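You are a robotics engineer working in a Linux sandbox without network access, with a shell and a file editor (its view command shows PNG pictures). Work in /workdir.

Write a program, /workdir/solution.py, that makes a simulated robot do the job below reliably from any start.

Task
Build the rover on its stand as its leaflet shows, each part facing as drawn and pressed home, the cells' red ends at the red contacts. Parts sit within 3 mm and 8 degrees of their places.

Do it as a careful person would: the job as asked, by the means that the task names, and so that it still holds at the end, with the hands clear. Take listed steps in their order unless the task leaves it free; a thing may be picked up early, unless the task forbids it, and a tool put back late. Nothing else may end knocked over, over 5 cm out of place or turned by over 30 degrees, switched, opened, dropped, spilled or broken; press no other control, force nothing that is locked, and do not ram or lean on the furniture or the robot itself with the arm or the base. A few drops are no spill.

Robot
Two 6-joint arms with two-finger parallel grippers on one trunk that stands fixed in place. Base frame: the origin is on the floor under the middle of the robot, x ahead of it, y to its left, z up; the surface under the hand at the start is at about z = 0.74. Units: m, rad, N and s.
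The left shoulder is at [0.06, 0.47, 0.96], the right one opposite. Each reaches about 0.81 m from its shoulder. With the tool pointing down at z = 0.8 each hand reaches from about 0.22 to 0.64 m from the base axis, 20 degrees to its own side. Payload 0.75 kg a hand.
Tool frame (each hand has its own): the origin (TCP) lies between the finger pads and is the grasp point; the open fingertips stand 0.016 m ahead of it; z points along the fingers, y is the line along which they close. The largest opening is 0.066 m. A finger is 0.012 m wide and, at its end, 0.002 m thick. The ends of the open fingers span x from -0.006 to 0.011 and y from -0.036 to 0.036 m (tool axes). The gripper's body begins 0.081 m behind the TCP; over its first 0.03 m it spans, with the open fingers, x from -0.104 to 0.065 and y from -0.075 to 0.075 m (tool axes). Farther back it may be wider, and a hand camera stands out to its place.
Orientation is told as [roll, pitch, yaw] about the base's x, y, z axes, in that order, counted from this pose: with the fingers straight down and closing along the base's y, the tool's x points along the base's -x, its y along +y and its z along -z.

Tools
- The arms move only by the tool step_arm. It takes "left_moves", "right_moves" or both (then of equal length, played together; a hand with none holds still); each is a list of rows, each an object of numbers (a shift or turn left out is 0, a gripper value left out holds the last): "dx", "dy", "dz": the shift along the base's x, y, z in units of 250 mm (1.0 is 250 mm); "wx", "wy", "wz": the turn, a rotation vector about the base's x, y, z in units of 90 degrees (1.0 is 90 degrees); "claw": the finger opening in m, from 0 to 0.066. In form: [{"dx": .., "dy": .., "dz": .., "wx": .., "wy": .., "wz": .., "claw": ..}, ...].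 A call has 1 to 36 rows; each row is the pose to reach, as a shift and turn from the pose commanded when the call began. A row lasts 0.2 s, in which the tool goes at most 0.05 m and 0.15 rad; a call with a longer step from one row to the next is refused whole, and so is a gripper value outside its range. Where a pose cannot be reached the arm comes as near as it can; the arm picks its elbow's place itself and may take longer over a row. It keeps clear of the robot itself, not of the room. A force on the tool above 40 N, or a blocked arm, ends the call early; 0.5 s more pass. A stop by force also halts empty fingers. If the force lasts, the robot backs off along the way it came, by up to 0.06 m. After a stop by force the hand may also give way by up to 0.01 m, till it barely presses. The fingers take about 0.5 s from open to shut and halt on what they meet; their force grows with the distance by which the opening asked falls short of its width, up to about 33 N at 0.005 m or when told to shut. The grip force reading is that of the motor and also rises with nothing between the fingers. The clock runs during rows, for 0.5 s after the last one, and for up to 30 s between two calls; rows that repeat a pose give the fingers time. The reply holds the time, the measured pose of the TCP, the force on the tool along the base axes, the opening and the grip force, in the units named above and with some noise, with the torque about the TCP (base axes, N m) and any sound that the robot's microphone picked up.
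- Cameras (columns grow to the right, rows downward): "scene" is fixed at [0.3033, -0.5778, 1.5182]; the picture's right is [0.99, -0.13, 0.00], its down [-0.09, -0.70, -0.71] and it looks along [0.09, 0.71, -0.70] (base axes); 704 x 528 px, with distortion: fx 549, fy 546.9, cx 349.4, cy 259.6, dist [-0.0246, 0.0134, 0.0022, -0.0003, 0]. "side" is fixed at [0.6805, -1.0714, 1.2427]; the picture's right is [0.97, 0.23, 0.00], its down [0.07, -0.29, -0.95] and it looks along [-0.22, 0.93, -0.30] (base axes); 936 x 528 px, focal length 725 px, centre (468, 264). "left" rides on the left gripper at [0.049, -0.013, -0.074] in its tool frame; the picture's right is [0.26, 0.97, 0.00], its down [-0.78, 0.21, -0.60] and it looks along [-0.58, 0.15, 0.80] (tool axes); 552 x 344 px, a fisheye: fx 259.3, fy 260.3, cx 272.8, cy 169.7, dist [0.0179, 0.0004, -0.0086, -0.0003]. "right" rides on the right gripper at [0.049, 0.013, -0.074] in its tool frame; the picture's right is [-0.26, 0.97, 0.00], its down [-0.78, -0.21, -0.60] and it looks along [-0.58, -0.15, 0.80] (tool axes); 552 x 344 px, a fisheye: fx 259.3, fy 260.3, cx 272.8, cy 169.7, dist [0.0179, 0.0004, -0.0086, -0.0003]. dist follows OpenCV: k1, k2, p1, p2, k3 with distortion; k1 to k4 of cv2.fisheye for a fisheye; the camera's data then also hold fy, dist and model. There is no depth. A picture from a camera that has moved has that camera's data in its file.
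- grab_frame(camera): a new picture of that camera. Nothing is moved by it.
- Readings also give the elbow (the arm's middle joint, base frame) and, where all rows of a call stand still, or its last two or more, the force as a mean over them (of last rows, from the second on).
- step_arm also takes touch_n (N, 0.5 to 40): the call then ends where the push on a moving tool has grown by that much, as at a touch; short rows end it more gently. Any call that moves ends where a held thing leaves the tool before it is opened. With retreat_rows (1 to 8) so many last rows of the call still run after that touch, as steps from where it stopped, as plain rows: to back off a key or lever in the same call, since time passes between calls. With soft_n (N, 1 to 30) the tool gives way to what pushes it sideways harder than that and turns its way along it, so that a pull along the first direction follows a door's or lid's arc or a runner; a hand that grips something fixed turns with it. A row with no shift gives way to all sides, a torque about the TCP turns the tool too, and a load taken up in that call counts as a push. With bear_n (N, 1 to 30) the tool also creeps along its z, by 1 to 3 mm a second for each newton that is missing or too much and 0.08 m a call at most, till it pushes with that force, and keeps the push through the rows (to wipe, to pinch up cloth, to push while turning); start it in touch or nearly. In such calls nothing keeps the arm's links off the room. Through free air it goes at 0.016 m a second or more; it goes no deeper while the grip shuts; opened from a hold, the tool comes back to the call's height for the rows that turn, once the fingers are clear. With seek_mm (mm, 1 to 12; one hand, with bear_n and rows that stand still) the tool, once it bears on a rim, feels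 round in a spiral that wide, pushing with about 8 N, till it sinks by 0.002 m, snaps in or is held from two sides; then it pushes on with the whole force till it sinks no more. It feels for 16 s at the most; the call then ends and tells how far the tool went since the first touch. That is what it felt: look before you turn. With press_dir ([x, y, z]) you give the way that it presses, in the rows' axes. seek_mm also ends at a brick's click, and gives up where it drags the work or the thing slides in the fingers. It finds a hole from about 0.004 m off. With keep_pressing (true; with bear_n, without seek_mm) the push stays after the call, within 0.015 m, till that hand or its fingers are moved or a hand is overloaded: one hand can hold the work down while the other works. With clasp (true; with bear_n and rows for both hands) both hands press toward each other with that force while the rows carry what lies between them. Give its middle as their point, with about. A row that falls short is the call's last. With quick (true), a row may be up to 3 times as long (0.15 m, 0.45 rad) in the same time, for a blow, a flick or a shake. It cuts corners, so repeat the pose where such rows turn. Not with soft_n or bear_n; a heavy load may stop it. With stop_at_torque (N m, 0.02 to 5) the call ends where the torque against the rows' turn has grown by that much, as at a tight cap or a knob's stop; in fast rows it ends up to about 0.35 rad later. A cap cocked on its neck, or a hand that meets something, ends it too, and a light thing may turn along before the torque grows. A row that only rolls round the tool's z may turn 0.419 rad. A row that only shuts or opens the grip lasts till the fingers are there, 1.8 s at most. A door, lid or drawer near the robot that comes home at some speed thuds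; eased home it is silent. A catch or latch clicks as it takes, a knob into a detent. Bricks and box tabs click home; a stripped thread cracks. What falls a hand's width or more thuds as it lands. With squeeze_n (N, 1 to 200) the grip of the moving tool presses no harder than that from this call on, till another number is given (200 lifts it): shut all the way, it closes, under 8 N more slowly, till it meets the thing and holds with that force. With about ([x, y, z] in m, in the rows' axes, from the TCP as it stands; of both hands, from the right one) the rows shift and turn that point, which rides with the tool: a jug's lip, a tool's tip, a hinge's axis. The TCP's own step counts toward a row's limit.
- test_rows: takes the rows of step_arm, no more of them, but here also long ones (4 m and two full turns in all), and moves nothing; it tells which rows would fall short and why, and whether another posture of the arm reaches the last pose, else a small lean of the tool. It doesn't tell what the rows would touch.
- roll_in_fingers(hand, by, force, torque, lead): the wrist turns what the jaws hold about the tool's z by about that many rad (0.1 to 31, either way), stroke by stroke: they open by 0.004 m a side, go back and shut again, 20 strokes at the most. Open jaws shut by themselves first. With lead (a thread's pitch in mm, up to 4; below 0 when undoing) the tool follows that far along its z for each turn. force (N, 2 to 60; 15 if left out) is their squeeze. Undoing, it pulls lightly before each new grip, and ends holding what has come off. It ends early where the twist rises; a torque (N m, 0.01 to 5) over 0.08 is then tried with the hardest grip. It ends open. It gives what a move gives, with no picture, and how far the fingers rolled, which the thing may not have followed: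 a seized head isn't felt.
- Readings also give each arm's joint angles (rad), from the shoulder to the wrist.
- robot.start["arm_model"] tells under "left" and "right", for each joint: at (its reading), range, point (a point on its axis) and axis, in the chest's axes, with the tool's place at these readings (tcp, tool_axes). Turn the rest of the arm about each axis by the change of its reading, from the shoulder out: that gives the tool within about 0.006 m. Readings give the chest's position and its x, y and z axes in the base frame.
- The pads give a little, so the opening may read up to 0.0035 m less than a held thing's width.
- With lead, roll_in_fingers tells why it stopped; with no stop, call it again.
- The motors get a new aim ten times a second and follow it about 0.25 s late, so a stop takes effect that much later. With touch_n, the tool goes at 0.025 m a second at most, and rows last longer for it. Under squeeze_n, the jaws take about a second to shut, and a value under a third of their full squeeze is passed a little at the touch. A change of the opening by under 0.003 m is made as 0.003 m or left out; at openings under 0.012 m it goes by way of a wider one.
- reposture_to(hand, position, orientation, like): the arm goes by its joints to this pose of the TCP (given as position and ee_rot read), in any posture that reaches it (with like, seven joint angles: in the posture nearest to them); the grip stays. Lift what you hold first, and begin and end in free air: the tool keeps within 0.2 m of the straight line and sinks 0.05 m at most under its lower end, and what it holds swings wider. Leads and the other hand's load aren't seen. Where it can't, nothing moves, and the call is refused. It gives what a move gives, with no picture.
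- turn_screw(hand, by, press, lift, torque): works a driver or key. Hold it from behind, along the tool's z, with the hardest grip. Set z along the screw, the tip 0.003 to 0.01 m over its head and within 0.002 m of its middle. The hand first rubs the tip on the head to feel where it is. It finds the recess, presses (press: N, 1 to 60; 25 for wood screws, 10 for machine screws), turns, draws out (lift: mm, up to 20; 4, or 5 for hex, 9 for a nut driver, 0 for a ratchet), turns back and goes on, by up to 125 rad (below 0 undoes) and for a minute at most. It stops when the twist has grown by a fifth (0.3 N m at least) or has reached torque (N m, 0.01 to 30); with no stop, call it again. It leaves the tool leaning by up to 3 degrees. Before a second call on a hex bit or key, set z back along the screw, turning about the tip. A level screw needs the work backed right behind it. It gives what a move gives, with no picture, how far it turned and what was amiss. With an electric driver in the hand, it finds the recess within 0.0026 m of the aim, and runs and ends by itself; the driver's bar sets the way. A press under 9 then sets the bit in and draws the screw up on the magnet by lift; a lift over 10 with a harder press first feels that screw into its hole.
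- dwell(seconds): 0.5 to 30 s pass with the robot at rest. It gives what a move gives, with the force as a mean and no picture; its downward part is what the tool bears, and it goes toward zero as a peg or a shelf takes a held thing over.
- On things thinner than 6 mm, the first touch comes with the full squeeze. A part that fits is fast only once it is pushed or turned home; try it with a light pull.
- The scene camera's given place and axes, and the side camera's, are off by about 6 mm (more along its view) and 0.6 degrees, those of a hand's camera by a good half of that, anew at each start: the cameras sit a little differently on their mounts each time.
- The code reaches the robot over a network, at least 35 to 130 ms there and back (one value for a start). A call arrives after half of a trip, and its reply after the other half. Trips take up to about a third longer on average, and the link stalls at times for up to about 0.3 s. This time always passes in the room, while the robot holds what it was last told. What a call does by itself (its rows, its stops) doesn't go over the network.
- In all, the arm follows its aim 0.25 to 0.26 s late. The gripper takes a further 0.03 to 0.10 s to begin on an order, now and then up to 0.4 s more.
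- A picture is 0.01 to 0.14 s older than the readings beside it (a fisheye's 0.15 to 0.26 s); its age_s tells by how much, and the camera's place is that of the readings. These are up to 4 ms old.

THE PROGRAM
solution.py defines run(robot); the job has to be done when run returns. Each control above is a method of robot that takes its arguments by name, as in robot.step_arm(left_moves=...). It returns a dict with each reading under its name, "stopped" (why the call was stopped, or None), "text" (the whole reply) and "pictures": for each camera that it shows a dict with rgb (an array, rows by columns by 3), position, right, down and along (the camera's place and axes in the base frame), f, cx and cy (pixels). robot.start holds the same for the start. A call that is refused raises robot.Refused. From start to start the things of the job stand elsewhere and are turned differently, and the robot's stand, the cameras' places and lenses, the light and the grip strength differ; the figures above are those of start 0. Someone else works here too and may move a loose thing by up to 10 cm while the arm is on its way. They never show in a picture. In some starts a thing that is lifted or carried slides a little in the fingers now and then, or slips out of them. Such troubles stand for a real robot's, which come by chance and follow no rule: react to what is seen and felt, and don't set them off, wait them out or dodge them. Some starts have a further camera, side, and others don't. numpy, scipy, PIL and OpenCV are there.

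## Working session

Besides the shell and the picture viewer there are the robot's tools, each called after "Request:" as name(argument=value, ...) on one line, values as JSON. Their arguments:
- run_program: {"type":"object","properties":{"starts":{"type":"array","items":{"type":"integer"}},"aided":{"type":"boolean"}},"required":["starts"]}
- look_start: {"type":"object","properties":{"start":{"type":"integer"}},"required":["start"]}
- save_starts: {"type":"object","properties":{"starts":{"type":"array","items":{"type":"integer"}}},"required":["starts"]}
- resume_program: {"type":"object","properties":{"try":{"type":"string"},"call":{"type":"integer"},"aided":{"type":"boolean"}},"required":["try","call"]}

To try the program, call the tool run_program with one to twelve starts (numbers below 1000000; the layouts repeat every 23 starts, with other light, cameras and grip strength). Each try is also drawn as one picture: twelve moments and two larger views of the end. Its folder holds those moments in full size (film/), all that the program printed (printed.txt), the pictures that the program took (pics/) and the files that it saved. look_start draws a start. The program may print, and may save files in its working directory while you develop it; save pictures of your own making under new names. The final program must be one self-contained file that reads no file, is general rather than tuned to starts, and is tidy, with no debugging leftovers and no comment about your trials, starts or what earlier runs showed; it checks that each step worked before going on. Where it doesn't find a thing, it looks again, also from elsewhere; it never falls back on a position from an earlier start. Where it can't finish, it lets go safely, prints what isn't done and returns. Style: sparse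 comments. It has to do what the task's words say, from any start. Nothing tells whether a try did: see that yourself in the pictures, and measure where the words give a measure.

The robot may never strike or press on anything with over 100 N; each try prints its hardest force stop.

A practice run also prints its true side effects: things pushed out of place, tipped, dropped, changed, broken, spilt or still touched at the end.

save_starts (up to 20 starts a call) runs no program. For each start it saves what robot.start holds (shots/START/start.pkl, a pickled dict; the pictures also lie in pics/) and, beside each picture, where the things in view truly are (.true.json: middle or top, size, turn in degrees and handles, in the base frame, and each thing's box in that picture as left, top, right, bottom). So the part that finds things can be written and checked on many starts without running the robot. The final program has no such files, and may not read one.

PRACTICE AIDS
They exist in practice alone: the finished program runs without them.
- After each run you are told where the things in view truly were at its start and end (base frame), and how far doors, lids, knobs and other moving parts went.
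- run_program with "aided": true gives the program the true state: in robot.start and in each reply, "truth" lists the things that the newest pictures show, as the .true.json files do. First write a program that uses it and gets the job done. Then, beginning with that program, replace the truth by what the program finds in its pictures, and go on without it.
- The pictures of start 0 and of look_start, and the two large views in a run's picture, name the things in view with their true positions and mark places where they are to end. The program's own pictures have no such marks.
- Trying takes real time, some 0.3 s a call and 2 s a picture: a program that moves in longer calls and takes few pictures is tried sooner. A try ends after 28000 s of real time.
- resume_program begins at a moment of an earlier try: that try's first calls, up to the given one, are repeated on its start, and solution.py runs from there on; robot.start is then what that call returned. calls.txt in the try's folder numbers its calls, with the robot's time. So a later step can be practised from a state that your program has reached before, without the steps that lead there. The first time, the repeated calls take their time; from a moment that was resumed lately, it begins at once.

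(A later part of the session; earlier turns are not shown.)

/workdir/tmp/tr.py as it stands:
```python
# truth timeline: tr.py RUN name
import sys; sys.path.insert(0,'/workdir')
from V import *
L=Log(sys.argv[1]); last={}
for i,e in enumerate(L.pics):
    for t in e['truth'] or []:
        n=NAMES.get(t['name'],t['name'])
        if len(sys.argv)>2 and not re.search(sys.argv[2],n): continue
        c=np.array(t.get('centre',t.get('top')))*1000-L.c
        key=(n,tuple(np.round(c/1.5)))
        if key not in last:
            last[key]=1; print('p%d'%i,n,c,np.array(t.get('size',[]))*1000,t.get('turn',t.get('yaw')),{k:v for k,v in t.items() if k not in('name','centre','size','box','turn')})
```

```bash
cd /workdir && cat src/a_geom.py src/b_kin.py; cat tmp/q7.py; cat tmp/s.sh; cat tmp/ed.py
```

```text
import contextlib
import copy
import functools
import itertools

import cv2
import numpy as np
from scipy.spatial import ConvexHull
from scipy.spatial.transform import Rotation

# Lengths are in millimetres; a pose is a 4 x 4 matrix.
EX, EY, EZ = np.eye(3)
DEG = np.pi / 180
RANDOM = np.random.default_rng(0)


# ---------------------------------------------------------------- poses

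def length(v):
    return np.sqrt(np.einsum("...i,...i->...", v, v))


def unit(v):
    v = np.asarray(v, float)
    return v / np.maximum(length(v), 1e-12)[..., None]


def rot(vector):
    return cv2.Rodrigues(np.asarray(vector, float))[0]


def rotvec(R):
    return Rotation.from_matrix(R[:3, :3]).as_rotvec()


def pose(p=(0, 0, 0), R=None):
    T = np.eye(4)
    T[:3, 3] = p
    if R is not None:
        T[:3, :3] = R
    return T


def inv(T):
    return pose(-T[:3, :3].T @ T[:3, 3], T[:3, :3].T)


def apply(T, points):
    return np.asarray(points, float) @ T[:3, :3].T + T[:3, 3]


def shifted(T, by):
    return pose(T[:3, 3] + by, T[:3, :3])


def nudged(T, step):
    """T shifted by step[:3] and turned about its own origin by step[3:]."""
    return pose(T[:3, 3] + step[:3], rot(step[3:]) @ T[:3, :3])


def between(A, B):
    """The step that nudges A to B."""
    return np.r_[B[:3, 3] - A[:3, 3], rotvec(B[:3, :3] @ A[:3, :3].T)]


def lever(reach):
    """Turns a nudge about one point into the same nudge about a point that far from it."""
    return np.block([[np.eye(3), np.cross(np.eye(3), reach).T], [np.zeros((3, 3)), np.eye(3)]])


def apart(A, B):
    step = between(A, B)
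    return np.linalg.norm(step[:3]), np.linalg.norm(step[3:])


def swing(a, b):
    """The smallest rotation that takes direction a to b."""
    a, b = unit(a), unit(b)
    axis = np.cross(a, b)
    if np.linalg.norm(axis) < 1e-9:
        axis = np.cross(a, EX if abs(a[0]) < 0.9 else EY)
    return rot(unit(axis) * np.arccos(np.clip(a @ b, -1, 1)))


# ---------------------------------------------------------------- solids

def rectangle(hx, hy, corner=0.0):
    if not corner:
        return np.array([(hx, hy), (-hx, hy), (-hx, -hy), (hx, -hy)], float)
    a = np.linspace(0, np.pi / 2, 5)
    arc = np.c_[hx - corner + corner * np.cos(a), hy - corner + corner * np.sin(a)]
    return np.vstack([arc * s for s in ((1, 1), (-1, 1), (-1, -1), (1, -1))])


def circle(r):
    n = 12 if r < 3.2 else 20 if r < 12 else 32
    a = np.arange(n) * 2 * np.pi / n
    return np.c_[np.cos(a), np.sin(a)] * r * (1 + (np.pi / n) ** 2 / 3)


def loft(rings, at, axis):
    points = np.vstack([np.c_[ring + at, np.full(len(ring), h)] for ring, h in rings])
    return points[:, {"z": [0, 1, 2], "y": [0, 2, 1], "x": [2, 0, 1]}[axis]]


def box(colour, at, half, span, wall=0.0, corner=0.0, axis="z"):
    """A block, or with a wall a socket; at and half are across the axis."""
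    outer = loft([(rectangle(*half, corner), h) for h in span], at, axis)
    hole = loft([(rectangle(half[0] - wall, half[1] - wall), h) for h in span], at, axis) if wall else None
    return colour, outer, hole, corner, axis


def rod(colour, at, profile, bore=0.0, axis="z"):
    """A turned piece; profile lists (radius, height)."""
    outer = loft([(circle(r), h) for r, h in profile], at, axis)
    hole = loft([(circle(bore), h) for _, h in (profile[0], profile[-1])], at, axis) if bore else None
    return colour, outer, hole, max(r for r, _ in profile), axis


def hull(points):
    """Planes of the convex hull, and its edges as (vertex, vertex, plane, plane)."""
    h = ConvexHull(points)
    planes, face = np.unique(np.round(h.equations, 4) + 0.0, axis=0, return_inverse=True)
    face = face.ravel()
    edges = [(*np.delete(h.simplices[i], k), face[i], face[j])
             for i in range(len(face)) for k, j in enumerate(h.neighbors[i])
             if i < j and planes[face[i], :3] @ planes[face[j], :3] < 0.9999]
    return planes, np.array(edges)


class Shape:
    """Convex solids, some with a hole through them, and points along their edges."""

    def __init__(self, solids, spacing=1.0):
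        self.solids, self.colours, rows, vertices = [], [], [], []
        for colour, outer, hole, _, _ in solids:
            planes, bore = None, None
            for points in (outer, hole):
                if points is None:
                    continue
                found, edges = hull(points)
                base = sum(map(len, vertices))
                vertices.append(points)
                for i, j, a, b in edges:
                    n = max(1, int(np.linalg.norm(points[i] - points[j]) / spacing))
                    rows += [(base + i, base + j, (k + 0.5) / n, *found[a, :3], *found[b, :3], len(self.solids))
                             for k in range(n)]
                if points is outer:
                    planes = found
                else:
                    bore = found[np.abs(found[:, :3] @ unit(hole[len(hole) // 2] - hole[0])) < 0.5]
            self.solids.append((planes, bore, outer))
            self.colours.append(COLOUR_NAMES.index(colour))
        self.colours = np.array(self.colours)
        self.centres = np.array([(v.min(0) + v.max(0)) / 2 for _, _, v in self.solids])
        self.halves = np.array([np.ptp(v, axis=0) / 2 for _, _, v in self.solids])
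        self.radii = np.array([np.linalg.norm(v - c, axis=1).max() for (_, _, v), c in zip(self.solids, self.centres)])
        self.corners = np.array([solid[3] for solid in solids], np.float32)
        self.across = np.array([[a != solid[4] for a in "xyz"] for solid in solids], np.float32)
        self.vertices = np.vstack(vertices)
        rows = np.array(rows)
        self.ends, self.share = rows[:, :2].astype(int), rows[:, 2:3]
        a, b = self.vertices[self.ends[:, 0]], self.vertices[self.ends[:, 1]]
        self.points, self.tangents = a + (b - a) * self.share, unit(b - a)
        self.normals = rows[:, 3:9].reshape(-1, 2, 3)
        self.owner = rows[:, 9].astype(int)
        self.sharp = (self.normals[:, 0] * self.normals[:, 1]).sum(1) < 0.7
        self.spacing = spacing
        self.lot = (np.arange(len(rows)) * 0.618034) % 1
        self.middle = (self.vertices.min(0) + self.vertices.max(0)) / 2
        self.half = np.ptp(self.vertices, axis=0) / 2
        self.radius = np.linalg.norm(self.vertices - self.middle, axis=1).max()

    def distance(self, points, most):
        """Distance of each point to the solids, taken as filled, rounded blocks; told up to a limit."""
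        least = np.full(len(points), np.inf, np.float32)
        points = np.ascontiguousarray(points.T, np.float32)
        near = length(np.clip(self.centres, points.min(1), points.max(1)) - self.centres) < self.radii + most
        for centre, half, corner, across in zip(self.centres[near], self.halves[near], self.corners[near], self.across[near]):
            q = np.abs(points - centre[:, None].astype(np.float32)) - (half - corner * across)[:, None].astype(np.float32)
            q = np.maximum(q, 0) ** 2
            least = np.minimum(least, np.maximum(np.sqrt(across @ q) - corner, 0) ** 2 + (1 - across) @ q)
        return np.sqrt(least)

    def cast(self, origin, rays):
        """Depth, solid and normal of the first hit of each ray."""
        depth, which, normal = np.full(len(rays), np.inf), np.full(len(rays), -1), np.zeros((len(rays), 3))
        to = self.centres - origin
        along = to @ rays.T
        near = along > np.sqrt(np.maximum((to * to).sum(1) - self.radii ** 2, 0))[:, None] - 1e-6
        near[(to * to).sum(1) < self.radii ** 2] = True
        for k in np.flatnonzero(near.any(1)):
            index = np.flatnonzero(near[k])
            planes, bore, _ = self.solids[k]
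            t0, n0, t1, _ = self.chord(planes, origin, rays[index])
            if bore is not None:
                h0, _, h1, n1 = self.chord(bore, origin, rays[index])
                within = (h0 < t0) & (t0 < h1)
                t0 = np.where(within, h1, t0)
                n0[within] = -n1[within]
            hit = (t0 < t1) & (t0 > 0) & (t0 < depth[index])
            index = index[hit]
            depth[index], which[index], normal[index] = t0[hit], k, n0[hit]
        return depth, which, normal

    @staticmethod
    def chord(planes, origin, rays):
        slope = rays @ planes[:, :3].T
        slope[np.abs(slope) < 1e-9] = 1e-9
        t = -(planes[:, :3] @ origin + planes[:, 3]) / slope
        entry, leave = np.where(slope < 0, t, -np.inf), np.where(slope > 0, t, np.inf)
        i, j, row = entry.argmax(1), leave.argmin(1), np.arange(len(rays))
        return entry[row, i], planes[i, :3], leave[row, j], planes[j, :3]


def cast(bodies, origin, rays):
    """Depth, colour, normal and body of the first hit among (shape, pose) pairs."""
    n = len(rays)
    depth, colour, normal, body = np.full(n, np.inf), np.full(n, -1), np.zeros((n, 3)), np.full(n, -1)
    for k, (shape, T) in enumerate(bodies):
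        R = T[:3, :3]
        to = apply(T, shape.middle) - origin
        reach = to @ to - shape.radius ** 2
        index = np.flatnonzero(rays @ to > np.sqrt(reach)) if reach > 0 else np.arange(n)
        if not len(index):
            continue
        d, which, nrm = shape.cast((origin - T[:3, 3]) @ R, rays[index] @ R)
        hit = d < depth[index]
        index = index[hit]
        depth[index], colour[index], normal[index], body[index] = d[hit], shape.colours[which[hit]], nrm[hit] @ R.T, k
    return depth, colour, normal, body


def clearance(bodies, centres, radii, most=30.0):
    """Least room between (shape, pose) pairs and each set of spheres, told up to a limit."""
    least = np.full(len(centres), float(most))
    for group in (radii > 12, radii <= 12):
        sets = np.flatnonzero(least > -10)
        if not group.any() or not len(sets):
            continue
        points, reach = centres[sets][:, group].reshape(-1, 3), np.tile(radii[group], len(sets))
        room, low, high = np.full(len(points), float(most)), points.T.copy().min(1), points.T.copy().max(1)
        for shape, T in bodies:
            middle, half = apply(T, shape.middle), np.abs(T[:3, :3]) @ shape.half
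            if length(np.maximum(np.abs(np.clip(middle, low, high) - middle) - half, 0)) > most + radii[group].max():
                continue
            local = (points - T[:3, 3]) @ T[:3, :3]
            index = np.flatnonzero(length(np.maximum(np.abs(local - shape.middle) - shape.half, 0)) <= room.clip(0) + reach)
            if len(index):
                room[index] = np.minimum(room[index], shape.distance(local[index], most + reach[index].max()) - reach[index])
        least[sets] = np.minimum(least[sets], room.reshape(len(sets), -1).min(1))
    return least


def sphere_gap(centres, radii, others, sizes):
    """Least room between each set of spheres and one other set."""
    room = np.empty(len(centres))
    for k in range(0, len(centres), 100):
        a = centres[k:k + 100]
        squares = (a * a).sum(2)[..., None] - 2 * a @ others.T + (others * others).sum(1)
        room[k:k + 100] = ((np.sqrt(np.abs(squares)) - sizes).min(2) - radii).min(1)
    return room
# ---------------------------------------------------------------- kinematics

UPPER_ARM, FOREARM, HAND_LENGTH = np.array([59.6, 0, 300.0]), 300.0, 199.7
JOINT_RANGE = np.array([(-3.05, 3.05), (-1.81, 1.22), (0.04, 3.1), (-3.05, 3.05), (-1.83, 2.2), (-3.05, 3.05)])
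TOOL_DOWN = np.diag([-1.0, 1, -1])


def about(axis, angle):
    """Rotation matrices about a coordinate axis, for any array of angles."""
    i, j = (axis + 1) % 3, (axis + 2) % 3
    R = np.zeros(np.shape(angle) + (3, 3))
    R[..., axis, axis] = 1
    R[..., i, i] = R[..., j, j] = np.cos(angle)
    R[..., j, i] = np.sin(angle)
    R[..., i, j] = -R[..., j, i]
    return R


def poses(p, R):
    T = np.zeros(np.broadcast_shapes(np.shape(p)[:-1], np.shape(R)[:-2]) + (4, 4))
    T[..., :3, :3], T[..., :3, 3], T[..., 3, 3] = R, p, 1
    return T


class Chain:
    """One arm's six joints; side is -1 for the left arm and 1 for the right one."""

    def __init__(self, side, shoulder, heading=0.0):
        self.side, self.shoulder, self.heading = side, np.array(shoulder, float), heading

    def links(self, q):
        """Frames of the upper arm, forearm, wrist and tool; elbow and wrist points."""
        q = np.moveaxis(np.asarray(q, float), -1, 0)
        upper = about(2, self.side * q[0] + self.heading) @ about(1, q[1])
        fore = upper @ about(1, q[2])
        wrist = fore @ about(2, self.side * q[3]) @ about(1, q[4])
        elbow = self.shoulder + upper @ UPPER_ARM
        return upper, fore, wrist, wrist @ about(2, self.side * q[5]), elbow, elbow + fore[..., 2] * FOREARM

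    def forward(self, q):
        *_, R, _, wrist = self.links(q)
        return poses(wrist + R[..., 2] * HAND_LENGTH, R)

    def solve(self, T):
        """Joint angles with the elbow up, and the distance from shoulder to wrist."""
        R = T[..., :3, :3]
        w = T[..., :3, 3] - R[..., 2] * HAND_LENGTH - self.shoulder
        reach, upper = np.linalg.norm(w, axis=-1), np.linalg.norm(UPPER_ARM)
        crank = np.arctan2(UPPER_ARM[0], UPPER_ARM[2])
        bend = np.arccos(np.clip((reach ** 2 - upper ** 2 - FOREARM ** 2) / (2 * upper * FOREARM), -1, 1))
        waist = np.arctan2(w[..., 1], w[..., 0])
        lift = (np.arctan2(np.hypot(w[..., 0], w[..., 1]), w[..., 2]) - crank
                - np.arctan2(FOREARM * np.sin(bend), upper + FOREARM * np.cos(bend)))
        M = np.swapaxes(about(2, waist) @ about(1, lift + bend + crank), -1, -2) @ R
        q = [self.side * (waist - self.heading), lift, bend + crank, self.side * np.arctan2(M[..., 1, 2], M[..., 0, 2]),
             np.arccos(np.clip(M[..., 2, 2], -1, 1)), self.side * np.arctan2(M[..., 2, 1], -M[..., 2, 0])]
        return np.stack(q, -1), reach

    def jacobian(self, q):
        """How the tool is nudged by each joint."""
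        upper, fore, wrist, R, elbow, centre = self.links(q)
        axes = np.array([self.side * EZ, upper[:, 1], upper[:, 1], self.side * fore[:, 2], wrist[:, 1], self.side * R[:, 2]])
        levers = centre + R[:, 2] * HAND_LENGTH - np.array([self.shoulder, self.shoulder, elbow, centre, centre, centre])
        return np.c_[np.cross(axes, levers), axes].T


def nominal_mount(side):
    along, right = unit([-0.5768, -0.1527 * side, 0.8025]), unit([-0.256 * side, 0.9667, 0])
    down = unit(np.cross(along, right))
    return pose([48.7, 12.9 * side, -73.7], np.c_[np.cross(down, along), down, along])


exec(open('/workdir/tmp/dry.py').read().split("if __name__")[0])
CASES=[('016_start1',270,'lamp'),('016_start2',284,'motor board'),('016_start2',280,'motor board'),('016_start2',341,'range sensor'),('016_start3',150,'mast'),('016_start9',40,'fuse'),('016_start9',242,'range sensor'),('016_start12',39,'fuse'),('016_start12',146,'range sensor'),('016_start17',48,'fuse'),('016_start22',167,'heat sink')]
def case(run,i,name):
    b=bench_at(run,i+1); part=min([p for p in b.parts if p.name==name and not p.seat and p.T is not None],key=lambda p:-p.middle[0]); part.T=shifted(part.T,-b.sunk(part)*EZ)
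    seat=next(s for s in SEATS if s.name==name); return b,part,seat
if __name__=='__main__':
  ims=[]
  for run,i,name in CASES:
    b,part,seat=case(run,i,name); plan=Plan(b,part,seat); G=part.kind.grasps; ev=np.arange(len(G.Ts))
    L=Log(run); p=L.pic(i,[name]); ims.append(around(p,part.shape,part.T,300,pad=max(1.5,75/part.shape.radius),text=run[9:]+' '+name))
    def count(skews):
        return [sum(np.isfinite(plan.picking(a,part.T,ev,s)).sum() for s in skews) for a in b.arms]
    sk=sum(SKEWS,[]); out=[count(sk)]; full=b.obstacles
    b.obstacles=lambda *but:[(CHASSIS,b.rover)]+STATION[1:]; out.append(count(sk))
    b.obstacles=lambda *but:STATION[2:]; out.append(count(sk)); out.append(count(sk[:1]))
    print(run,name,part.middle,[int(length((part.middle-a.chain.shoulder)[:2])) for a in b.arms],'down',-part.T[2,:3],'all/bare/free/free0',np.array(out).tolist(),'offs',[np.round(a.calibration.offsets[1:3]*57.3,1).tolist() for a in b.arms])
  sheet(ims,4)
#!/bin/bash
# condensed log: s.sh RUN [regex]
sed -E 's/np\.float64\(([0-9.]{1,4})[0-9e-]*\)/\1/g; s/ +/ /g' runs/$1/dbg.txt | grep -E "${2:-pick|!!|peck|unsnap|after|GAVE|~|pressed home|unheard|no hold|next .*(hand_over|set_down)}" | cut -c1-${3:-120}
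def sub(f, a, b, n=1):
    p='/workdir/src/'+f; s=open(p).read()
    assert s.count(a)>=1, (f, a[:70])
    assert n==0 or s.count(a)==n, (f, s.count(a), a[:70])
    open(p,'w').write(s.replace(a,b))
def cut(f, start, end, new):
    """Replaces from the line holding start up to (not including) end."""
    p='/workdir/src/'+f; s=open(p).read(); i=s.index(start); j=len(s) if end is None else s.index(end,i+1)
    open(p,'w').write(s[:i]+new+s[j:])
```

```bash
cd /workdir && ls runs | tail -30; python tmp/tr.py 017_start11 fuse | head -30; head -30 runs/017_start11/dbg.txt | cut -c1-200
```

```text
011_start0
011_start13
012_start13
013_start13
014_start0
014_start13
014_start20
014_start4
014_start6
014_start9
015_start20
016_start1
016_start10
016_start11
016_start12
016_start14
016_start17
016_start2
016_start22
016_start3
016_start5
016_start7
016_start9
017_start1
017_start11
017_start14
017_start17
017_start2
017_start22
017_start7
p0 fuse [ 130. -337.    6.] [19.  5. 20.] 80.0 {'yaw': 80.0, 'tilt': 111, 'foot_top_z': [0.74, 0.752]}
p21 fuse [ 128. -339.   36.] [19.  5. 20.] 81.0 {'yaw': 81.0, 'tilt': 112, 'foot_top_z': [0.77, 0.782]}
p22 fuse [-54. -63. 212.] [19.  5. 20.] 37.0 {'yaw': 37.0, 'tilt': 114, 'foot_top_z': [0.939, 0.965]}
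p23 fuse [-55. -63. 213.] [19.  5. 20.] 37.0 {'yaw': 37.0, 'tilt': 114, 'foot_top_z': [0.94, 0.966]}
p24 fuse [-538. -127. -691.] [19.  5. 20.] -1.0 {'yaw': -1.0, 'tilt': 90, 'foot_top_z': [0.046, 0.051]}
   5 c3 p0 station 0 1.8604712862378396 [463.5 -19.5 740. ]
  77 c41 p17 identify computer [ 12. 204.   5.] [2.  0.9] 4
  77 c41 p17 identify bumper [-136. -304.   15.] [1.7 1.4] 4
  77 c41 p17 identify motor board [-8. 96. 15.] [1.1 0.9] 4
  77 c41 p17 identify range sensor [ -76. -164.   15.] [1.4 1.3] 4
  77 c41 p17 identify fuse [ 132. -336.    5.] [1.3 1.2] 4
  77 c41 p17 identify heat sink [ 48. 108.   5.] [1.3 1.3] 4
  77 c41 p17 identify lamp [ -56. -108.   15.] [1.  0.7] 4
  77 c41 p17 identify lamp [ 164. -184.    5.] [0.9 0.7] 4
  77 c41 p17 identify scanner [-108. -108.   15.] [1.1 0.9] 4
  77 c41 p17 identify mast [ -12. -432.   30.] [0.9 0.9] 4
  98 c45 p19 examine fuse [1.6 1.5 1.5] [np.float64(1.1973535347333253)] (np.float64(4.57161840274083), np.float64(0.1674962143022957))
  98 c45 p19 pick fuse right cost 17.8 (0, 0) 19.0 [-1.   0.   0.3] [ 2.3 -0.  12.9] sunk 0.6 
 111 c53 p20 closed fuse [-0.   1.2] gap 17.9 of 19.0 33.0
 113 c55 p21 grip fuse 1.57 gap 17.9 [-0.4 -0.4 -0.2  0.5  1.5 -0.5] 
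 113 c55 p21 next fuse right [('experiment', inf), ('hand_over', 17.9)]
 122 c58 p22 grip fuse 1.42 gap 17.9 [ 0.1  0.  -0.2 -0.   0.7  0.1] 
 137 c69 p23 closed fuse [-0.3  0.6] gap 18.5 of 20.0 32.9
 137 c70 p23   ~ stopped in row 1 (left hand): the held thing left the tool; the commanded pose is now the measured one heard: thud | stopped in row 1 (left hand): the held thing left the tool; the co
 138 c71 p23   ~ None heard: thud
 144 c74 p24 grip fuse -0.11 gap 0.0 [ 0.4  0.1 -0.3 -0.   1.5  0.2] 
 144 c74 p24 !! the fuse has slipped out
 149 c76 p25 slid -0.1
 157 c80 p27 identify fuse [-16. -36.  66.] [0. 0.] 3
 157 c80 p27 identify fuse [ 28. -36.  66.] [0. 0.] 3
 157 c80 p27 identify fuse [-64. -56.  92.] [-0.1 -0.1] 3
 157 c80 p27 identify fuse [-32. -52.  92.] [-0.1 -0.1] 3
 157 c80 p27 identify fuse [ 12. -20.  92.] [0. 0.] 3
 157 c80 p27 identify fuse [-12. -12.  66.] [0. 0.] 3
 188 c99 p36 identify fuse [ -4. -36.  66.] [0. 0.] 4
```

```bash
cd /workdir && cat tmp/ps.py; python tmp/ps.py 017_start11 22 23 24; sed -n 17,20p runs/017_start11/dbg.txt | cut -c1-700; grep -n "c6[0-9] \|c59 " runs/017_start11/steps.txt | cut -c1-200; ls runs/017_start11 runs/017_start11/film
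```

```text
# sheet of whole pictures with the believed outlines: ps.py RUN i j k ...
import sys; sys.path.insert(0,'/workdir')
from V import *
L=Log(sys.argv[1]); ims=[]
for i in map(int,sys.argv[2:]):
    p=L.pic(i); outl=[Outline(p,s,T,[b for b in p.bodies if b[1] is not T],3) for s,T in p.bodies if s is CHASSIS or any(s is k.shape for k in KINDS.values())]
    im=overlay(p,[o for o in outl if len(o.pixels)],1.4 if p.rgb.shape[1]<600 else 1.1); cv2.putText(im,'p%d'%i,(3,14),0,.5,(255,255,0),1); ims.append(im)
sheet(ims,2)
 122 c58 p22 grip fuse 1.42 gap 17.9 [ 0.1  0.  -0.2 -0.   0.7  0.1] 
 137 c69 p23 closed fuse [-0.3  0.6] gap 18.5 of 20.0 32.9
 137 c70 p23   ~ stopped in row 1 (left hand): the held thing left the tool; the commanded pose is now the measured one heard: thud | stopped in row 1 (left hand): the held thing left the tool; the commanded pose is now the measured one
 138 c71 p23   ~ None heard: thud
6: 129 c61 left left 15.4 aside [ 0.8 -0.1  0.5] turn [-0.  -0.1  0. ] push 0.0 F [-2.7  1.8  0.5] lag [  1.   16.4 -10.6  -3.   -4.2   2.8]
7: 130 c62 left left 12.3 aside [-0.5 -0.2  0.5] turn [-0.1 -0.1  0. ] push 0.0 F [-1.9  3.2  0.9] lag [  3.7  17.2 -11.5   0.2  -6.7   0.6]
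8: 131 c63 left left 7.8 aside [-0.1  0.2 -0.7] turn [-0.1 -0.2  0.1] push -0.4 F [-2.3  3.   0.2] lag [  3.5  16.   -5.4  10.5  -7.8 -10.4]
9: 132 c64 left left 7.3 aside [-0.4 -0.1  0.1] turn [-0.2 -0.2  0.1] push -0.9 F [-2.4  2.5 -0.1] lag [  3.5  15.1  -3.9  13.1  -6.3 -13.7]
10: 133 c65 left left 5.3 aside [-1.1  0.5 -1.8] turn [ 0.2  0.3 -0.2] push -1.6 F [-1.4  1.6  0.7] lag [ 2.9 16.2 -4.9  2.2 -3.1 -2.7]
11: 134 c66 left left 3.5 aside [-0.  -0.1  0.3] turn [-0.  -0.2  0. ] push -0.3 F [-2.4  3.   0.4] lag [ 3.6 15.7 -8.9 -0.9 -6.2  0.1]
12: 134 c67 left left 2.2 aside [-0.4  0.2 -0.7] turn [-0.3 -0.1 -0.1] push -0.6 F [-1.7  2.8  0.2] lag [  3.8  19.2  -7.3  11.3  -2.5 -13.6]
13: 136 c68 left left -0.6 aside [-0.4 -0.1  0.1] turn [-0.1  0.  -0. ] push -0.8 F [-2.   2.5  0.4] lag [ 3.3 16.4 -5.7  8.3 -2.2 -9.5]
runs/017_start11:
calls.txt
dbg.txt
film
film.png
log.pkl
m
pics
printed.txt
sight.txt
solution.py
steps.txt

runs/017_start11/film:
00_0s.png
01_12s.png
02_39s.png
03_56s.png
04_77s.png
05_110s.png
06_145s.png
07_166s.png
08_200s.png
09_229s.png
10_275s.png
11_299s.png
```

View /workdir/tmp/a.png

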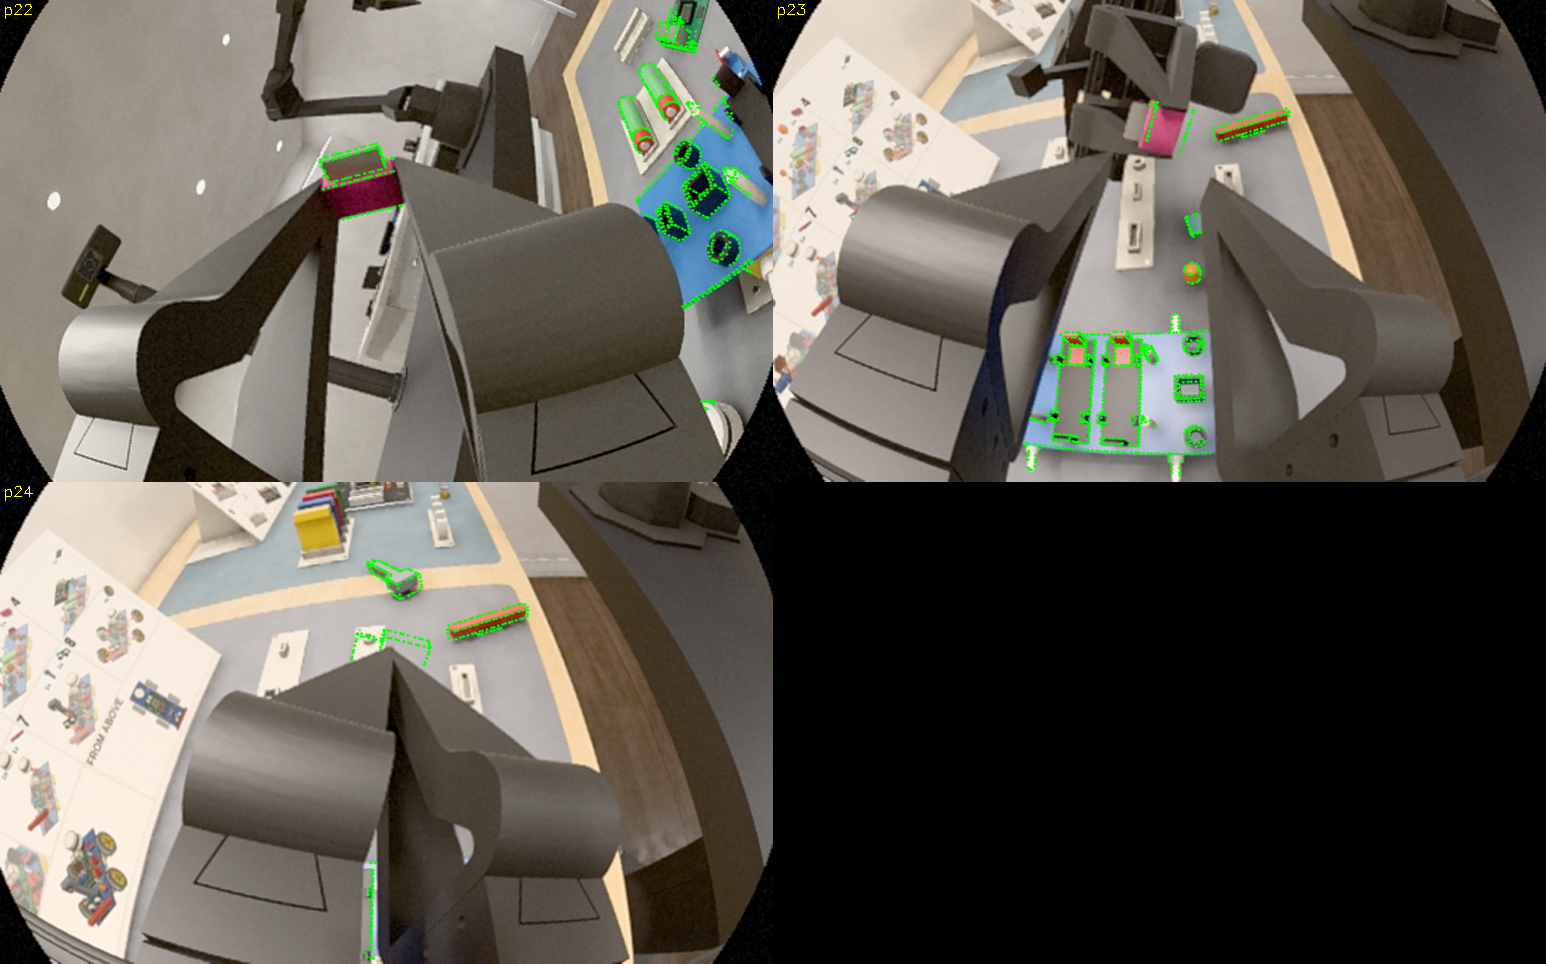

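```bash
cd /workdir && cat src/d_vis.py src/a_zcolours.py
```

```text
# ---------------------------------------------------------------- pictures

class Picture:
    """A camera picture; T is the camera's pose in whatever frame the caller works in."""

    def __init__(self, data):
        self.rgb = data["rgb"]
        self.focal = np.array([data["f"], data.get("fy", data["f"])])
        self.centre = np.array([data["cx"], data["cy"]])
        self.dist = np.array(data.get("dist", np.zeros(5)), float)
        self.fisheye = data.get("model") == "fisheye"
        u, _, v = np.linalg.svd(np.array([data["right"], data["down"], data["along"]]).T)
        self.T = pose(np.array(data["position"]) * 1000, u @ v)
        self.size = np.array(self.rgb.shape[1::-1])
        self.smooth = cv2.GaussianBlur(self.rgb.astype(np.float32), (0, 0), 0.6)
        self.grey = np.array([125, 120, 125], np.float32)
        self.bodies, self.hands, self.layers, self.sighted = [], [], {}, False

    def posed(self, T, bodies):
        """The same picture with its camera's pose and the bodies known to be in it."""
        other = copy.copy(self)
        for cached in ("backdrop", "clues"):
            vars(other).pop(cached, None)
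        other.T, other.bodies = T, bodies
        if T is not self.T:
            other.layers = {}
            other.balance()
        return other

    def balance(self):
        """Takes the white balance from where the mat should show."""
        points = np.array([(x, y, 0) for x in range(-180, 401, 20) for y in range(-380, 381, 20)], float)
        points = points[self.inside(self.project(points), 10)]
        colour = cast(self.bodies, self.T[:3, 3], unit(points - self.T[:3, 3]))[1]
        points = points[colour == COLOUR_NAMES.index("mat")]
        if len(points) >= 25:
            self.grey = np.median(sample(self.smooth, self.project(points)), 0)

    def backdrop(self):
        """Depth and colour of the known bodies at each pixel."""
        u, v = np.meshgrid(*(np.arange(0.5, n, 2) for n in self.size))
        pixels, rays = np.c_[u.ravel(), v.ravel()], None
        depth, colour = np.where(self.inside(pixels, 1), np.float32(5000), 0), np.full(u.size, -1, np.int8)
        for shape, T in self.bodies:
            if (shape, T.tobytes()) not in self.layers:
                rays = self.rays(pixels) if rays is None else rays
                d, c, _, body = cast([(shape, T)], self.T[:3, 3], rays)
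                self.layers[shape, T.tobytes()] = np.flatnonzero(body == 0), d[body == 0].astype(np.float32), c[body == 0].astype(np.int8)
            index, d, c = self.layers[shape, T.tobytes()]
            nearer = d < depth[index]
            depth[index[nearer]], colour[index[nearer]] = d[nearer], c[nearer]
        return [x.reshape(u.shape).repeat(2, 0).repeat(2, 1)[:self.size[1], :self.size[0]] for x in (depth, colour)]

    def clues(self):
        return Clues(self, self.T[:3, 3] + self.T[:3, 2], 1000)

    def hint(self, colours):
        """Where the picture shows these colours, or without any, edges, that nothing known explains."""
        known = cv2.erode(np.uint8(~np.isin(self.backdrop[1], (-1, COLOUR_NAMES.index("paper")))), np.ones((7, 7))) > 0
        if colours:
            return np.max([self.clues.favour(COLOUR_NAMES.index(c)) for c in colours], 0).clip(0) * known
        edges = np.linalg.norm(cv2.GaussianBlur(self.clues.edges, (0, 0), 1.5), axis=2)
        plain = (self.clues.favour(COLOUR_NAMES.index("grey")) > -0.7) & known
        return cv2.GaussianBlur((edges - 0.15).clip(0) * plain, (0, 0), 3)

    def tones(self, rgb):
        """Brightness and two hue coordinates, measured against the mat."""
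        x = rgb / self.grey
        mean = x.mean(-1)
        return np.stack([np.log(mean + 0.12), (x[..., 0] - x[..., 1]) / (mean + 0.25),
                         ((x[..., 0] + x[..., 1]) / 2 - x[..., 2]) / (mean + 0.25)], -1)

    def project(self, points):
        x, y, z = ((np.atleast_2d(points) - self.T[:3, 3]) @ self.T[:3, :3]).T
        d = self.dist
        if self.fisheye:
            r = np.maximum(np.hypot(x, y), 1e-9)
            a = np.minimum(np.arctan2(r, z), 1.6)
            s = a * (1 + a * a * (d[0] + a * a * (d[1] + a * a * (d[2] + a * a * d[3])))) / r
            s = np.where(a < 1.3, s, 3 / r)
            return np.c_[x * s, y * s] * self.focal + self.centre
        x, y = np.clip(np.array([x, y]) / np.maximum(z, 1e-3), -1.5, 1.5)
        r2 = x * x + y * y
        s = 1 + r2 * (d[0] + r2 * (d[1] + r2 * d[4]))
        return np.c_[x * s + 2 * d[2] * x * y + d[3] * (r2 + 2 * x * x),
                     y * s + 2 * d[3] * x * y + d[2] * (r2 + 2 * y * y)] * self.focal + self.centre

    def rays(self, pixels):
        x, y = ((np.atleast_2d(pixels) - self.centre) / self.focal).T
        d = self.dist
        if self.fisheye:
            r = np.maximum(np.hypot(x, y), 1e-9)
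            a = r
            for _ in range(5):
                a = r / (1 + a * a * (d[0] + a * a * (d[1] + a * a * (d[2] + a * a * d[3]))))
            return np.c_[x * np.sin(a) / r, y * np.sin(a) / r, np.cos(a)] @ self.T[:3, :3].T
        u, v = x, y
        for _ in range(5):
            r2 = u * u + v * v
            s = 1 + r2 * (d[0] + r2 * (d[1] + r2 * d[4]))
            u, v = ((x - 2 * d[2] * u * v - d[3] * (r2 + 2 * u * u)) / s,
                    (y - 2 * d[3] * u * v - d[2] * (r2 + 2 * v * v)) / s)
        return unit(np.c_[u, v, np.ones_like(u)]) @ self.T[:3, :3].T

    def inside(self, pixels, margin=3):
        ok = ((pixels >= margin) & (pixels <= self.size - 1 - margin)).all(-1)
        if self.fisheye:
            ok &= np.linalg.norm(pixels - self.centre, axis=-1) < 0.485 * self.size[0] - margin
        return ok

    def on_plane(self, pixels, z):
        rays = self.rays(pixels)
        return self.T[:3, 3] + rays * ((z - self.T[2, 3]) / np.minimum(rays[:, 2], -1e-3))[:, None]


def likeness(tones, colours):
    """How well each row of tones suits that row's colour, from 0 to 1."""
    z = (tones - TONE_MEANS[colours][:, None]) @ TONE_SCALES[colours]
    return 1 / (1 + ((z * z) @ (1 / 9, 1 / 14, 1 / 24)) ** 2)


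def density(tones, colour):
    z = (tones - TONE_MEANS[colour].astype(np.float32)) @ TONE_SCALES[colour].astype(np.float32)
    x = 1 / (1 + np.einsum("...i,...i->...", z, z) / 5)
    return (x * x) ** 2 * np.float32(np.linalg.det(TONE_SCALES[colour]))


def sample(image, pixels):
    flat = pixels.reshape(-1, 2).astype(np.float32)
    padded = np.resize(flat, (len(flat) // 512 + 1, 512, 2))
    values = cv2.remap(image, padded, None, cv2.INTER_LINEAR, borderMode=cv2.BORDER_REPLICATE)
    return values.reshape(-1, *image.shape[2:])[:len(flat)].reshape(*pixels.shape[:-1], *image.shape[2:])


class Outline:
    """The edge points of a body that a picture should show, with their matches in it."""

    def __init__(self, picture, shape, T, others=(), gap=3.0):
        self.picture = picture
        eye = picture.T[:3, 3]
        local = shape.points - apply(inv(T), eye)
        facing = (shape.normals * local[:, None]).sum(2) < 0
        reach = np.linalg.norm(local, axis=1)
        index = np.flatnonzero((shape.sharp | (facing[:, 0] != facing[:, 1]))
                               & (shape.lot * gap < shape.spacing * picture.focal[0] / reach))
        X = apply(T, shape.points[index])
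        pixels = picture.project(X)
        along = picture.project(X + 0.1 * shape.tangents[index] @ T[:3, :3].T) - pixels
        keep = picture.inside(pixels) & (np.linalg.norm(along, axis=1) * reach[index] > 0.03 * picture.focal[0])
        index, pixels, across = index[keep], pixels[keep], unit(along[keep])[:, ::-1] * (1, -1)
        probes = pixels + np.array([-0.12, 0.12, -1.8, 1.8])[:, None, None] * across
        hits = cast([(shape, T), *others], eye, picture.rays(probes.reshape(-1, 2)))
        depth, colour, normal, body = (h.reshape(4, len(index), *h.shape[1:]) for h in hits)
        depth = np.minimum(depth, 1e5)
        step = np.abs(depth[0] - depth[1]) > 1.5 + reach[index] * 0.005
        keep = ((np.abs(depth[:2].min(0) - reach[index]) < 0.5 + reach[index] * 0.006)
                & ((colour[0] != colour[1]) | step | ((normal[0] * normal[1]).sum(1) < 0.75))
                & ~(colour == COLOUR_NAMES.index("blind")).any(0))
        clean = [(colour[k] == colour[k + 2]) & (((normal[k] * normal[k + 2]).sum(1) > 0.5) | (body[k] < 0)) for k in (0, 1)]
        self.index, self.pixels, self.across = index[keep], pixels[keep], across[keep]
        self.points = shape.points[self.index]
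        self.sides = colour[:2, keep].T
        self.upward = normal[:2, keep, 2].T
        self.clean = (clean[0] & clean[1])[keep]

    def match(self, width):
        """Looks across each edge point for the likeliest colour steps."""
        pace = 0.5 if width <= 4 else 1.0
        offsets = np.arange(-width - 3, width + 3.01, pace)
        grid = self.pixels[:, None] + offsets[None, :, None] * self.across[:, None]
        along = (self.across[:, ::-1] * (1, -1))[:, None]
        profile = sum(sample(self.picture.smooth, grid + k * along) for k in (-1.2, 0, 1.2)) / 3
        k = int(1 / pace)
        slope = np.zeros_like(profile)
        slope[:, k:-k] = profile[:, 2 * k:] - profile[:, :-2 * k]
        size = np.linalg.norm(slope, axis=2)
        before, after = np.roll(size, 1, 1), np.roll(size, -1, 1)
        peak = (size > before) & (size >= after) & (np.abs(offsets) <= width)
        fine = offsets + pace * 0.5 * (before - after) / np.minimum(before + after - 2 * size, -1e-6)
        score = peak * self.plausible(profile, size, 2 * k)
        best = np.argsort(-score, 1)[:, :5]
        self.offsets, self.scores = np.take_along_axis(fine, best, 1), np.take_along_axis(score, best, 1)
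        self.offsets[self.scores <= 0] = 0
        self.scores *= np.where(self.clean, 1, 0.3)[:, None]
        return self

    def plausible(self, profile, size, k):
        tones = self.picture.tones(profile)
        near, far = np.roll(tones, k, 1), np.roll(tones, -k, 1)
        a, b = self.sides.T
        fits = []
        for own, other, here in ((a, b, near), (b, a, far)):
            known = likeness(here, own)
            rival = likeness(here, other)
            fits.append(np.where((own < 0)[:, None], 0.8 - 0.7 * rival, known / np.maximum(known + 0.5 * rival * (own != other)[:, None], 0.7)))
        return fits[0] * fits[1] * np.where(a == b, 0.4, 1.5)[:, None] * size ** 2 / (size ** 2 + 12 ** 2)

    def linear(self, T):
        """Where the points lie across their edges at pose T, and how that changes with a nudge."""
        X = apply(T, self.points)
        pixels = self.picture.project(X)
        gradient = np.stack([((self.picture.project(X + 0.01 * e) - pixels) * self.across).sum(1) * 100
                             for e in (EX, EY, EZ)], 1)
        return ((pixels - self.pixels) * self.across).sum(1), np.c_[gradient, np.cross(X - T[:3, 3], gradient)]

    def assign(self, now, sigma):
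        """Weight and residual of each point, its matches weighed by how near they lie."""
        gaps = self.offsets - now[:, None]
        w = self.scores * np.exp(-0.5 * (gaps / sigma) ** 2)
        total = w.sum(1)
        return total / (total + 0.15), (w * gaps).sum(1) / (total + 1e-9)


def belief(shift, turn, R=np.eye(3)):
    """Information matrix for standard errors in mm and degrees along the axes R."""
    blocks = [R @ np.diag(1 / np.broadcast_to(s, 3) ** 2.0) @ R.T for s in (np.array(shift), np.array(turn) * DEG)]
    return np.block([[blocks[0], np.zeros((3, 3))], [np.zeros((3, 3)), blocks[1]]])


def trust(picture, shape, T, slack):
    """How firmly one picture can fix a body's pose: far less along the line of sight than across it."""
    if not slack:
        return belief(0.02, 0.01)
    sight, M = apply(T, shape.middle) - picture.T[:3, 3], lever(T[:3, :3] @ shape.middle)
    return M.T @ belief((slack, slack, 0.025 * length(sight)), 1, swing(EZ, sight)) @ M


def fit_edges(shape, T, views, prior, widths=(8, 4, 2), anchor=None, gap=3.0, slack=0.0, rim=False):
    """Fits a body's pose to (picture, other bodies) views; gives the pose, its information and the outlines.

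    slack is how many mm each view may be off across its line of sight; with rim only clear silhouette edges count."""
    anchor = T if anchor is None else anchor
    ties = [trust(picture, shape, T, slack) for picture, _ in views]
    own = [T] * len(views)
    for width in widths:
        outlines = [Outline(p, shape, A, others, gap).match(width) for (p, others), A in zip(views, own)]
        for o in outlines if rim else ():
            o.scores *= (o.sides[:, :1] != o.sides[:, 1:]) * (o.scores > 0.3)
        lines = [o.linear(A) for o, A in zip(outlines, own)]
        offsets, steps = [between(T, A) for A in own], [np.zeros(6)] * len(views)
        held = prior @ between(T, anchor)
        for sigma in np.geomspace(width * 0.6, max(width * 0.15, 0.45), 8):
            info, pull, terms = np.zeros((6, 6)), held, []
            for outline, (now, J), offset, step, tie in zip(outlines, lines, offsets, steps, ties):
                w, r = outline.assign(now + J @ step, sigma)
                w = w / (1.0 + sigma ** 2)
                H = (J.T * w) @ J
                b, G = J.T @ (w * r) + H @ step, np.linalg.inv(H + tie)
                info, pull = info + tie @ G @ H, pull + tie @ G @ (b + H @ offset)
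                terms.append((G, b - tie @ offset))
            common = np.linalg.solve(info + prior, pull)
            steps = [G @ (b + tie @ common) for (G, b), tie in zip(terms, ties)]
        T, own = nudged(T, common), [nudged(A, step) for A, step in zip(own, steps)]
        for outline, (now, J), step in zip(outlines, lines, steps):
            outline.weights, outline.residuals = outline.assign(now + J @ step, 0.7)
    return T, (info + info.T) / 2, outlines


# ---------------------------------------------------------------- pose search

def sphere_points(n):
    z, a = 1 - (np.arange(n) + 0.5) * 2 / n, np.arange(n) * 2.399963
    return np.c_[np.sqrt(1 - z * z) * np.cos(a), np.sqrt(1 - z * z) * np.sin(a), z]


class Looks:
    """Samples of a shape's faces and edges as they show from each of many directions."""

    DIRECTIONS, FACES, EDGES = sphere_points(200), 80, 60

    def __init__(self, shape):
        n = len(self.DIRECTIONS)
        self.shape, self.ready = shape, np.zeros(n, bool)
        self.points = np.zeros((n, self.FACES + 2 * self.EDGES, 3), np.float32)
        self.colours, self.area, self.length = np.zeros((n, self.FACES), int), np.zeros(n), np.zeros(n)
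        self.usual_area, self.usual_length = 1.5 * shape.half @ np.roll(shape.half, 1), 5 * shape.half.sum()

    def index(self, directions):
        index = (directions @ self.DIRECTIONS.T).argmax(1)
        for k in np.unique(index[~self.ready[index]]):
            self.draw(k)
        return index

    def draw(self, k):
        shape, R = self.shape, swing(EZ, self.DIRECTIONS[k])
        eye = shape.middle + R[:, 2] * (120 + 3 * shape.radius)
        flat = (shape.vertices - shape.middle) @ R[:, :2]
        low, size = flat.min(0), np.ptp(flat, axis=0)
        lattice = (np.arange(600)[:, None] * (0.754878, 0.569840)) % 1
        rays = unit(shape.middle + (low + lattice * size) @ R[:, :2].T - eye)
        depth, which, _ = shape.cast(eye, rays)
        hit = np.flatnonzero(which >= 0)
        faces = np.resize(hit, self.FACES)
        to = shape.points - eye
        facing = (shape.normals * to[:, None]).sum(2) < 0
        weight = np.where(facing[:, 0] != facing[:, 1], 1, 0.5 * (shape.sharp & facing[:, 0]))
        weight = weight * np.linalg.norm(np.cross(shape.tangents, R[:, 2]), axis=1)
        edges = np.flatnonzero(shape.lot < weight)
        edges = edges[shape.cast(eye, unit(to[edges]))[0] > np.linalg.norm(to[edges], axis=1) - 0.5]
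        self.area[k], self.length[k] = size.prod() * len(hit) / 600, len(edges) * shape.spacing
        edges = edges[np.linspace(0, len(edges) - 1, self.EDGES).astype(int)]
        self.points[k] = np.vstack([eye + rays[faces] * depth[faces, None], shape.points[edges],
                                    shape.points[edges] + 0.5 * shape.tangents[edges]])
        self.colours[k], self.ready[k] = shape.colours[which[faces]], True


class Clues:
    """What speaks for a body near a spot in a picture: colours and edges that the known bodies don't explain."""

    def __init__(self, picture, spot, radius):
        self.picture, self.maps = picture, {}
        self.scale = picture.focal[0] / np.linalg.norm(spot - picture.T[:3, 3])
        centre, half = picture.project(spot)[0], 1.3 * radius * self.scale + 8
        self.low = np.clip(centre - half, 0, picture.size - 8).astype(int)
        self.high = np.clip(centre + half, self.low + 8, picture.size).astype(int)
        window = np.s_[self.low[1]:self.high[1], self.low[0]:self.high[0]]
        self.depth, known = (x[window] for x in picture.backdrop)
        self.rgb = picture.smooth[window]
        self.tones = picture.tones(self.rgb)
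        self.usual = 0.02
        for colour, name in enumerate(COLOUR_NAMES):
            here = cv2.blur((known == colour).astype(np.float32), (5, 5))
            self.usual = self.usual + (np.minimum(2 * here, 1) * 0.6 + (0.1 if name == "mat" else 0.01)) * density(self.tones, colour)
        gx, gy = (cv2.Sobel(self.rgb, -1, *d, scale=1 / 8) for d in ((1, 0), (0, 1)))
        xx, yy, xy = (gx * gx).sum(2), (gy * gy).sum(2), (gx * gy).sum(2)
        floor = 6 + 6 * np.percentile(xx + yy, 35)
        drawn = cv2.morphologyEx(known.astype(np.uint8), cv2.MORPH_GRADIENT, np.ones((5, 5))) > 0
        self.edges = np.stack([yy - xx, -2 * xy], -1) * (np.where(drawn, np.float32(0.3), 1) / (xx + yy + floor))[..., None]

    def favour(self, colour):
        p = density(self.tones, colour)
        return (p - self.usual) / (p + self.usual)

    def blurred(self, colours, blur):
        if (colours, blur) not in self.maps:
            maps = np.dstack([self.favour(c) for c in colours] + [self.edges * np.float32(np.hypot(1, blur / 2))])
            self.maps[colours, blur] = cv2.GaussianBlur(maps, (0, 0), blur)
        return self.maps[colours, blur]

    def scores(self, looks, Ts, spread):
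        """Colour and edge support for each pose, about 1 at best; spread is the poses' error in mm."""
        colours = np.unique(looks.shape.colours)
        maps = self.blurred(tuple(colours), 2.0 ** np.clip(np.round(np.log2(0.5 * spread * self.scale)), -1, 3))
        eye, R, p = self.picture.T[:3, 3], Ts[:, :3, :3], Ts[:, :3, 3]
        index = looks.index(np.einsum("hji,hj->hi", R, eye - p) - looks.shape.middle)
        points = looks.points[index] @ R.transpose(0, 2, 1) + p[:, None]
        pixels = self.picture.project(points.reshape(-1, 3)).reshape(len(Ts), -1, 2) - self.low
        n, m = looks.FACES, looks.FACES + looks.EDGES
        at = np.clip(pixels[:, :m] + 0.5, 0, self.high - self.low - 1)
        u, v = at.astype(int).transpose(2, 0, 1)
        shown = (length(at - pixels[:, :m]) < 2) & (self.depth[v, u] > length(points[:, :m] - eye) - 3 - spread)
        faces = maps[v[:, :n], u[:, :n], np.searchsorted(colours, looks.colours[index])]
        dx, dy = unit(pixels[:, m:] - pixels[:, n:m]).transpose(2, 0, 1)
        edges = maps[v[:, n:], u[:, n:], -2] * (dx * dx - dy * dy) + maps[v[:, n:], u[:, n:], -1] * 2 * dx * dy
        return ((faces * shown[:, :n]).mean(1) * looks.area[index] / looks.usual_area,
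                ((edges - 0.15) * shown[:, n:]).mean(1) * looks.length[index] / looks.usual_length)


def jittered(Ts, centre, shift, turn, copies):
    """Copies of each pose, moved at random about a point of the body; the first copy stays."""
    size = RANDOM.uniform(0.3, 1, (len(Ts), copies, 2, 1)) * (RANDOM.random((len(Ts), copies, 2, 1)) < 0.8)
    size[:, 0] = 0
    steps = RANDOM.normal(size=(len(Ts), copies, 2, 3)) * size
    R = Rotation.from_rotvec((steps[:, :, 1] * turn).reshape(-1, 3)).as_matrix().reshape(len(Ts), copies, 3, 3) @ Ts[:, None, :3, :3]
    return poses((Ts[:, :3, :3] @ centre + Ts[:, :3, 3])[:, None] + steps[:, :, 0] * shift - R @ centre, R)


def anneal(score, Ts, centre, shifts, turns, copies=24):
    """Lets each pose climb score(poses, spread) in ever smaller random steps; the best comes first."""
    for shift, turn in zip(shifts, turns):
        tried = jittered(Ts, centre, shift, turn * DEG, copies)
        scores = score(tried.reshape(-1, 4, 4), np.max(shift)).reshape(len(Ts), copies)
        Ts = tried[np.arange(len(Ts)), scores.argmax(1)]
    order = np.argsort(-scores.max(1))
    return Ts[order], scores.max(1)[order]


# ---------------------------------------------------------------- colours

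# Against the mat: log brightness and its spread; two hue coordinates, their spread outward and sideways.
COLOURS = dict(
    blue=(-0.04, 0.28, -0.30, -0.54, 0.18, 0.05), black=(-1.10, 0.42, 0.06, 0.10, 0.15, 0.07),
    white=(0.30, 0.32, 0.03, 0.10, 0.06, 0.035), red=(-0.25, 0.38, 0.91, 0.53, 0.30, 0.06),
    yellow=(-0.33, 0.32, 0.22, 0.85, 0.20, 0.05), green=(-0.55, 0.30, -0.63, 0.08, 0.24, 0.06),
    lime=(-0.04, 0.27, -0.53, 0.24, 0.16, 0.05), orange=(-0.06, 0.30, 0.48, 0.70, 0.26, 0.05),
    copper=(-0.50, 0.40, 0.54, 0.63, 0.19, 0.06), pink=(0.18, 0.27, 0.57, 0.14, 0.17, 0.04),
    teal=(0.02, 0.27, -0.57, -0.23, 0.19, 0.04), silver=(0.15, 0.42, 0.03, 0.08, 0.09, 0.06),
    grey=(0.06, 0.32, 0.0, 0.01, 0.04, 0.03), mat=(0.0, 0.22, 0.0, 0.01, 0.04, 0.03),
    wood=(0.31, 0.20, 0.14, 0.29, 0.11, 0.04), blind=(-1.30, 0.37, 0.10, 0.21, 0.10, 0.05),
    paper=(0.30, 0.32, 0.03, 0.10, 0.06, 0.035))
COLOUR_NAMES = list(COLOURS)
TONE_MEANS = np.array([(light, a, b) for light, _, a, b, _, _ in COLOURS.values()])
TONE_SCALES = np.array([rot(EX * np.arctan2(b, a)) / (spread, outward, sideways)
                        for _, spread, a, b, outward, sideways in COLOURS.values()])
```

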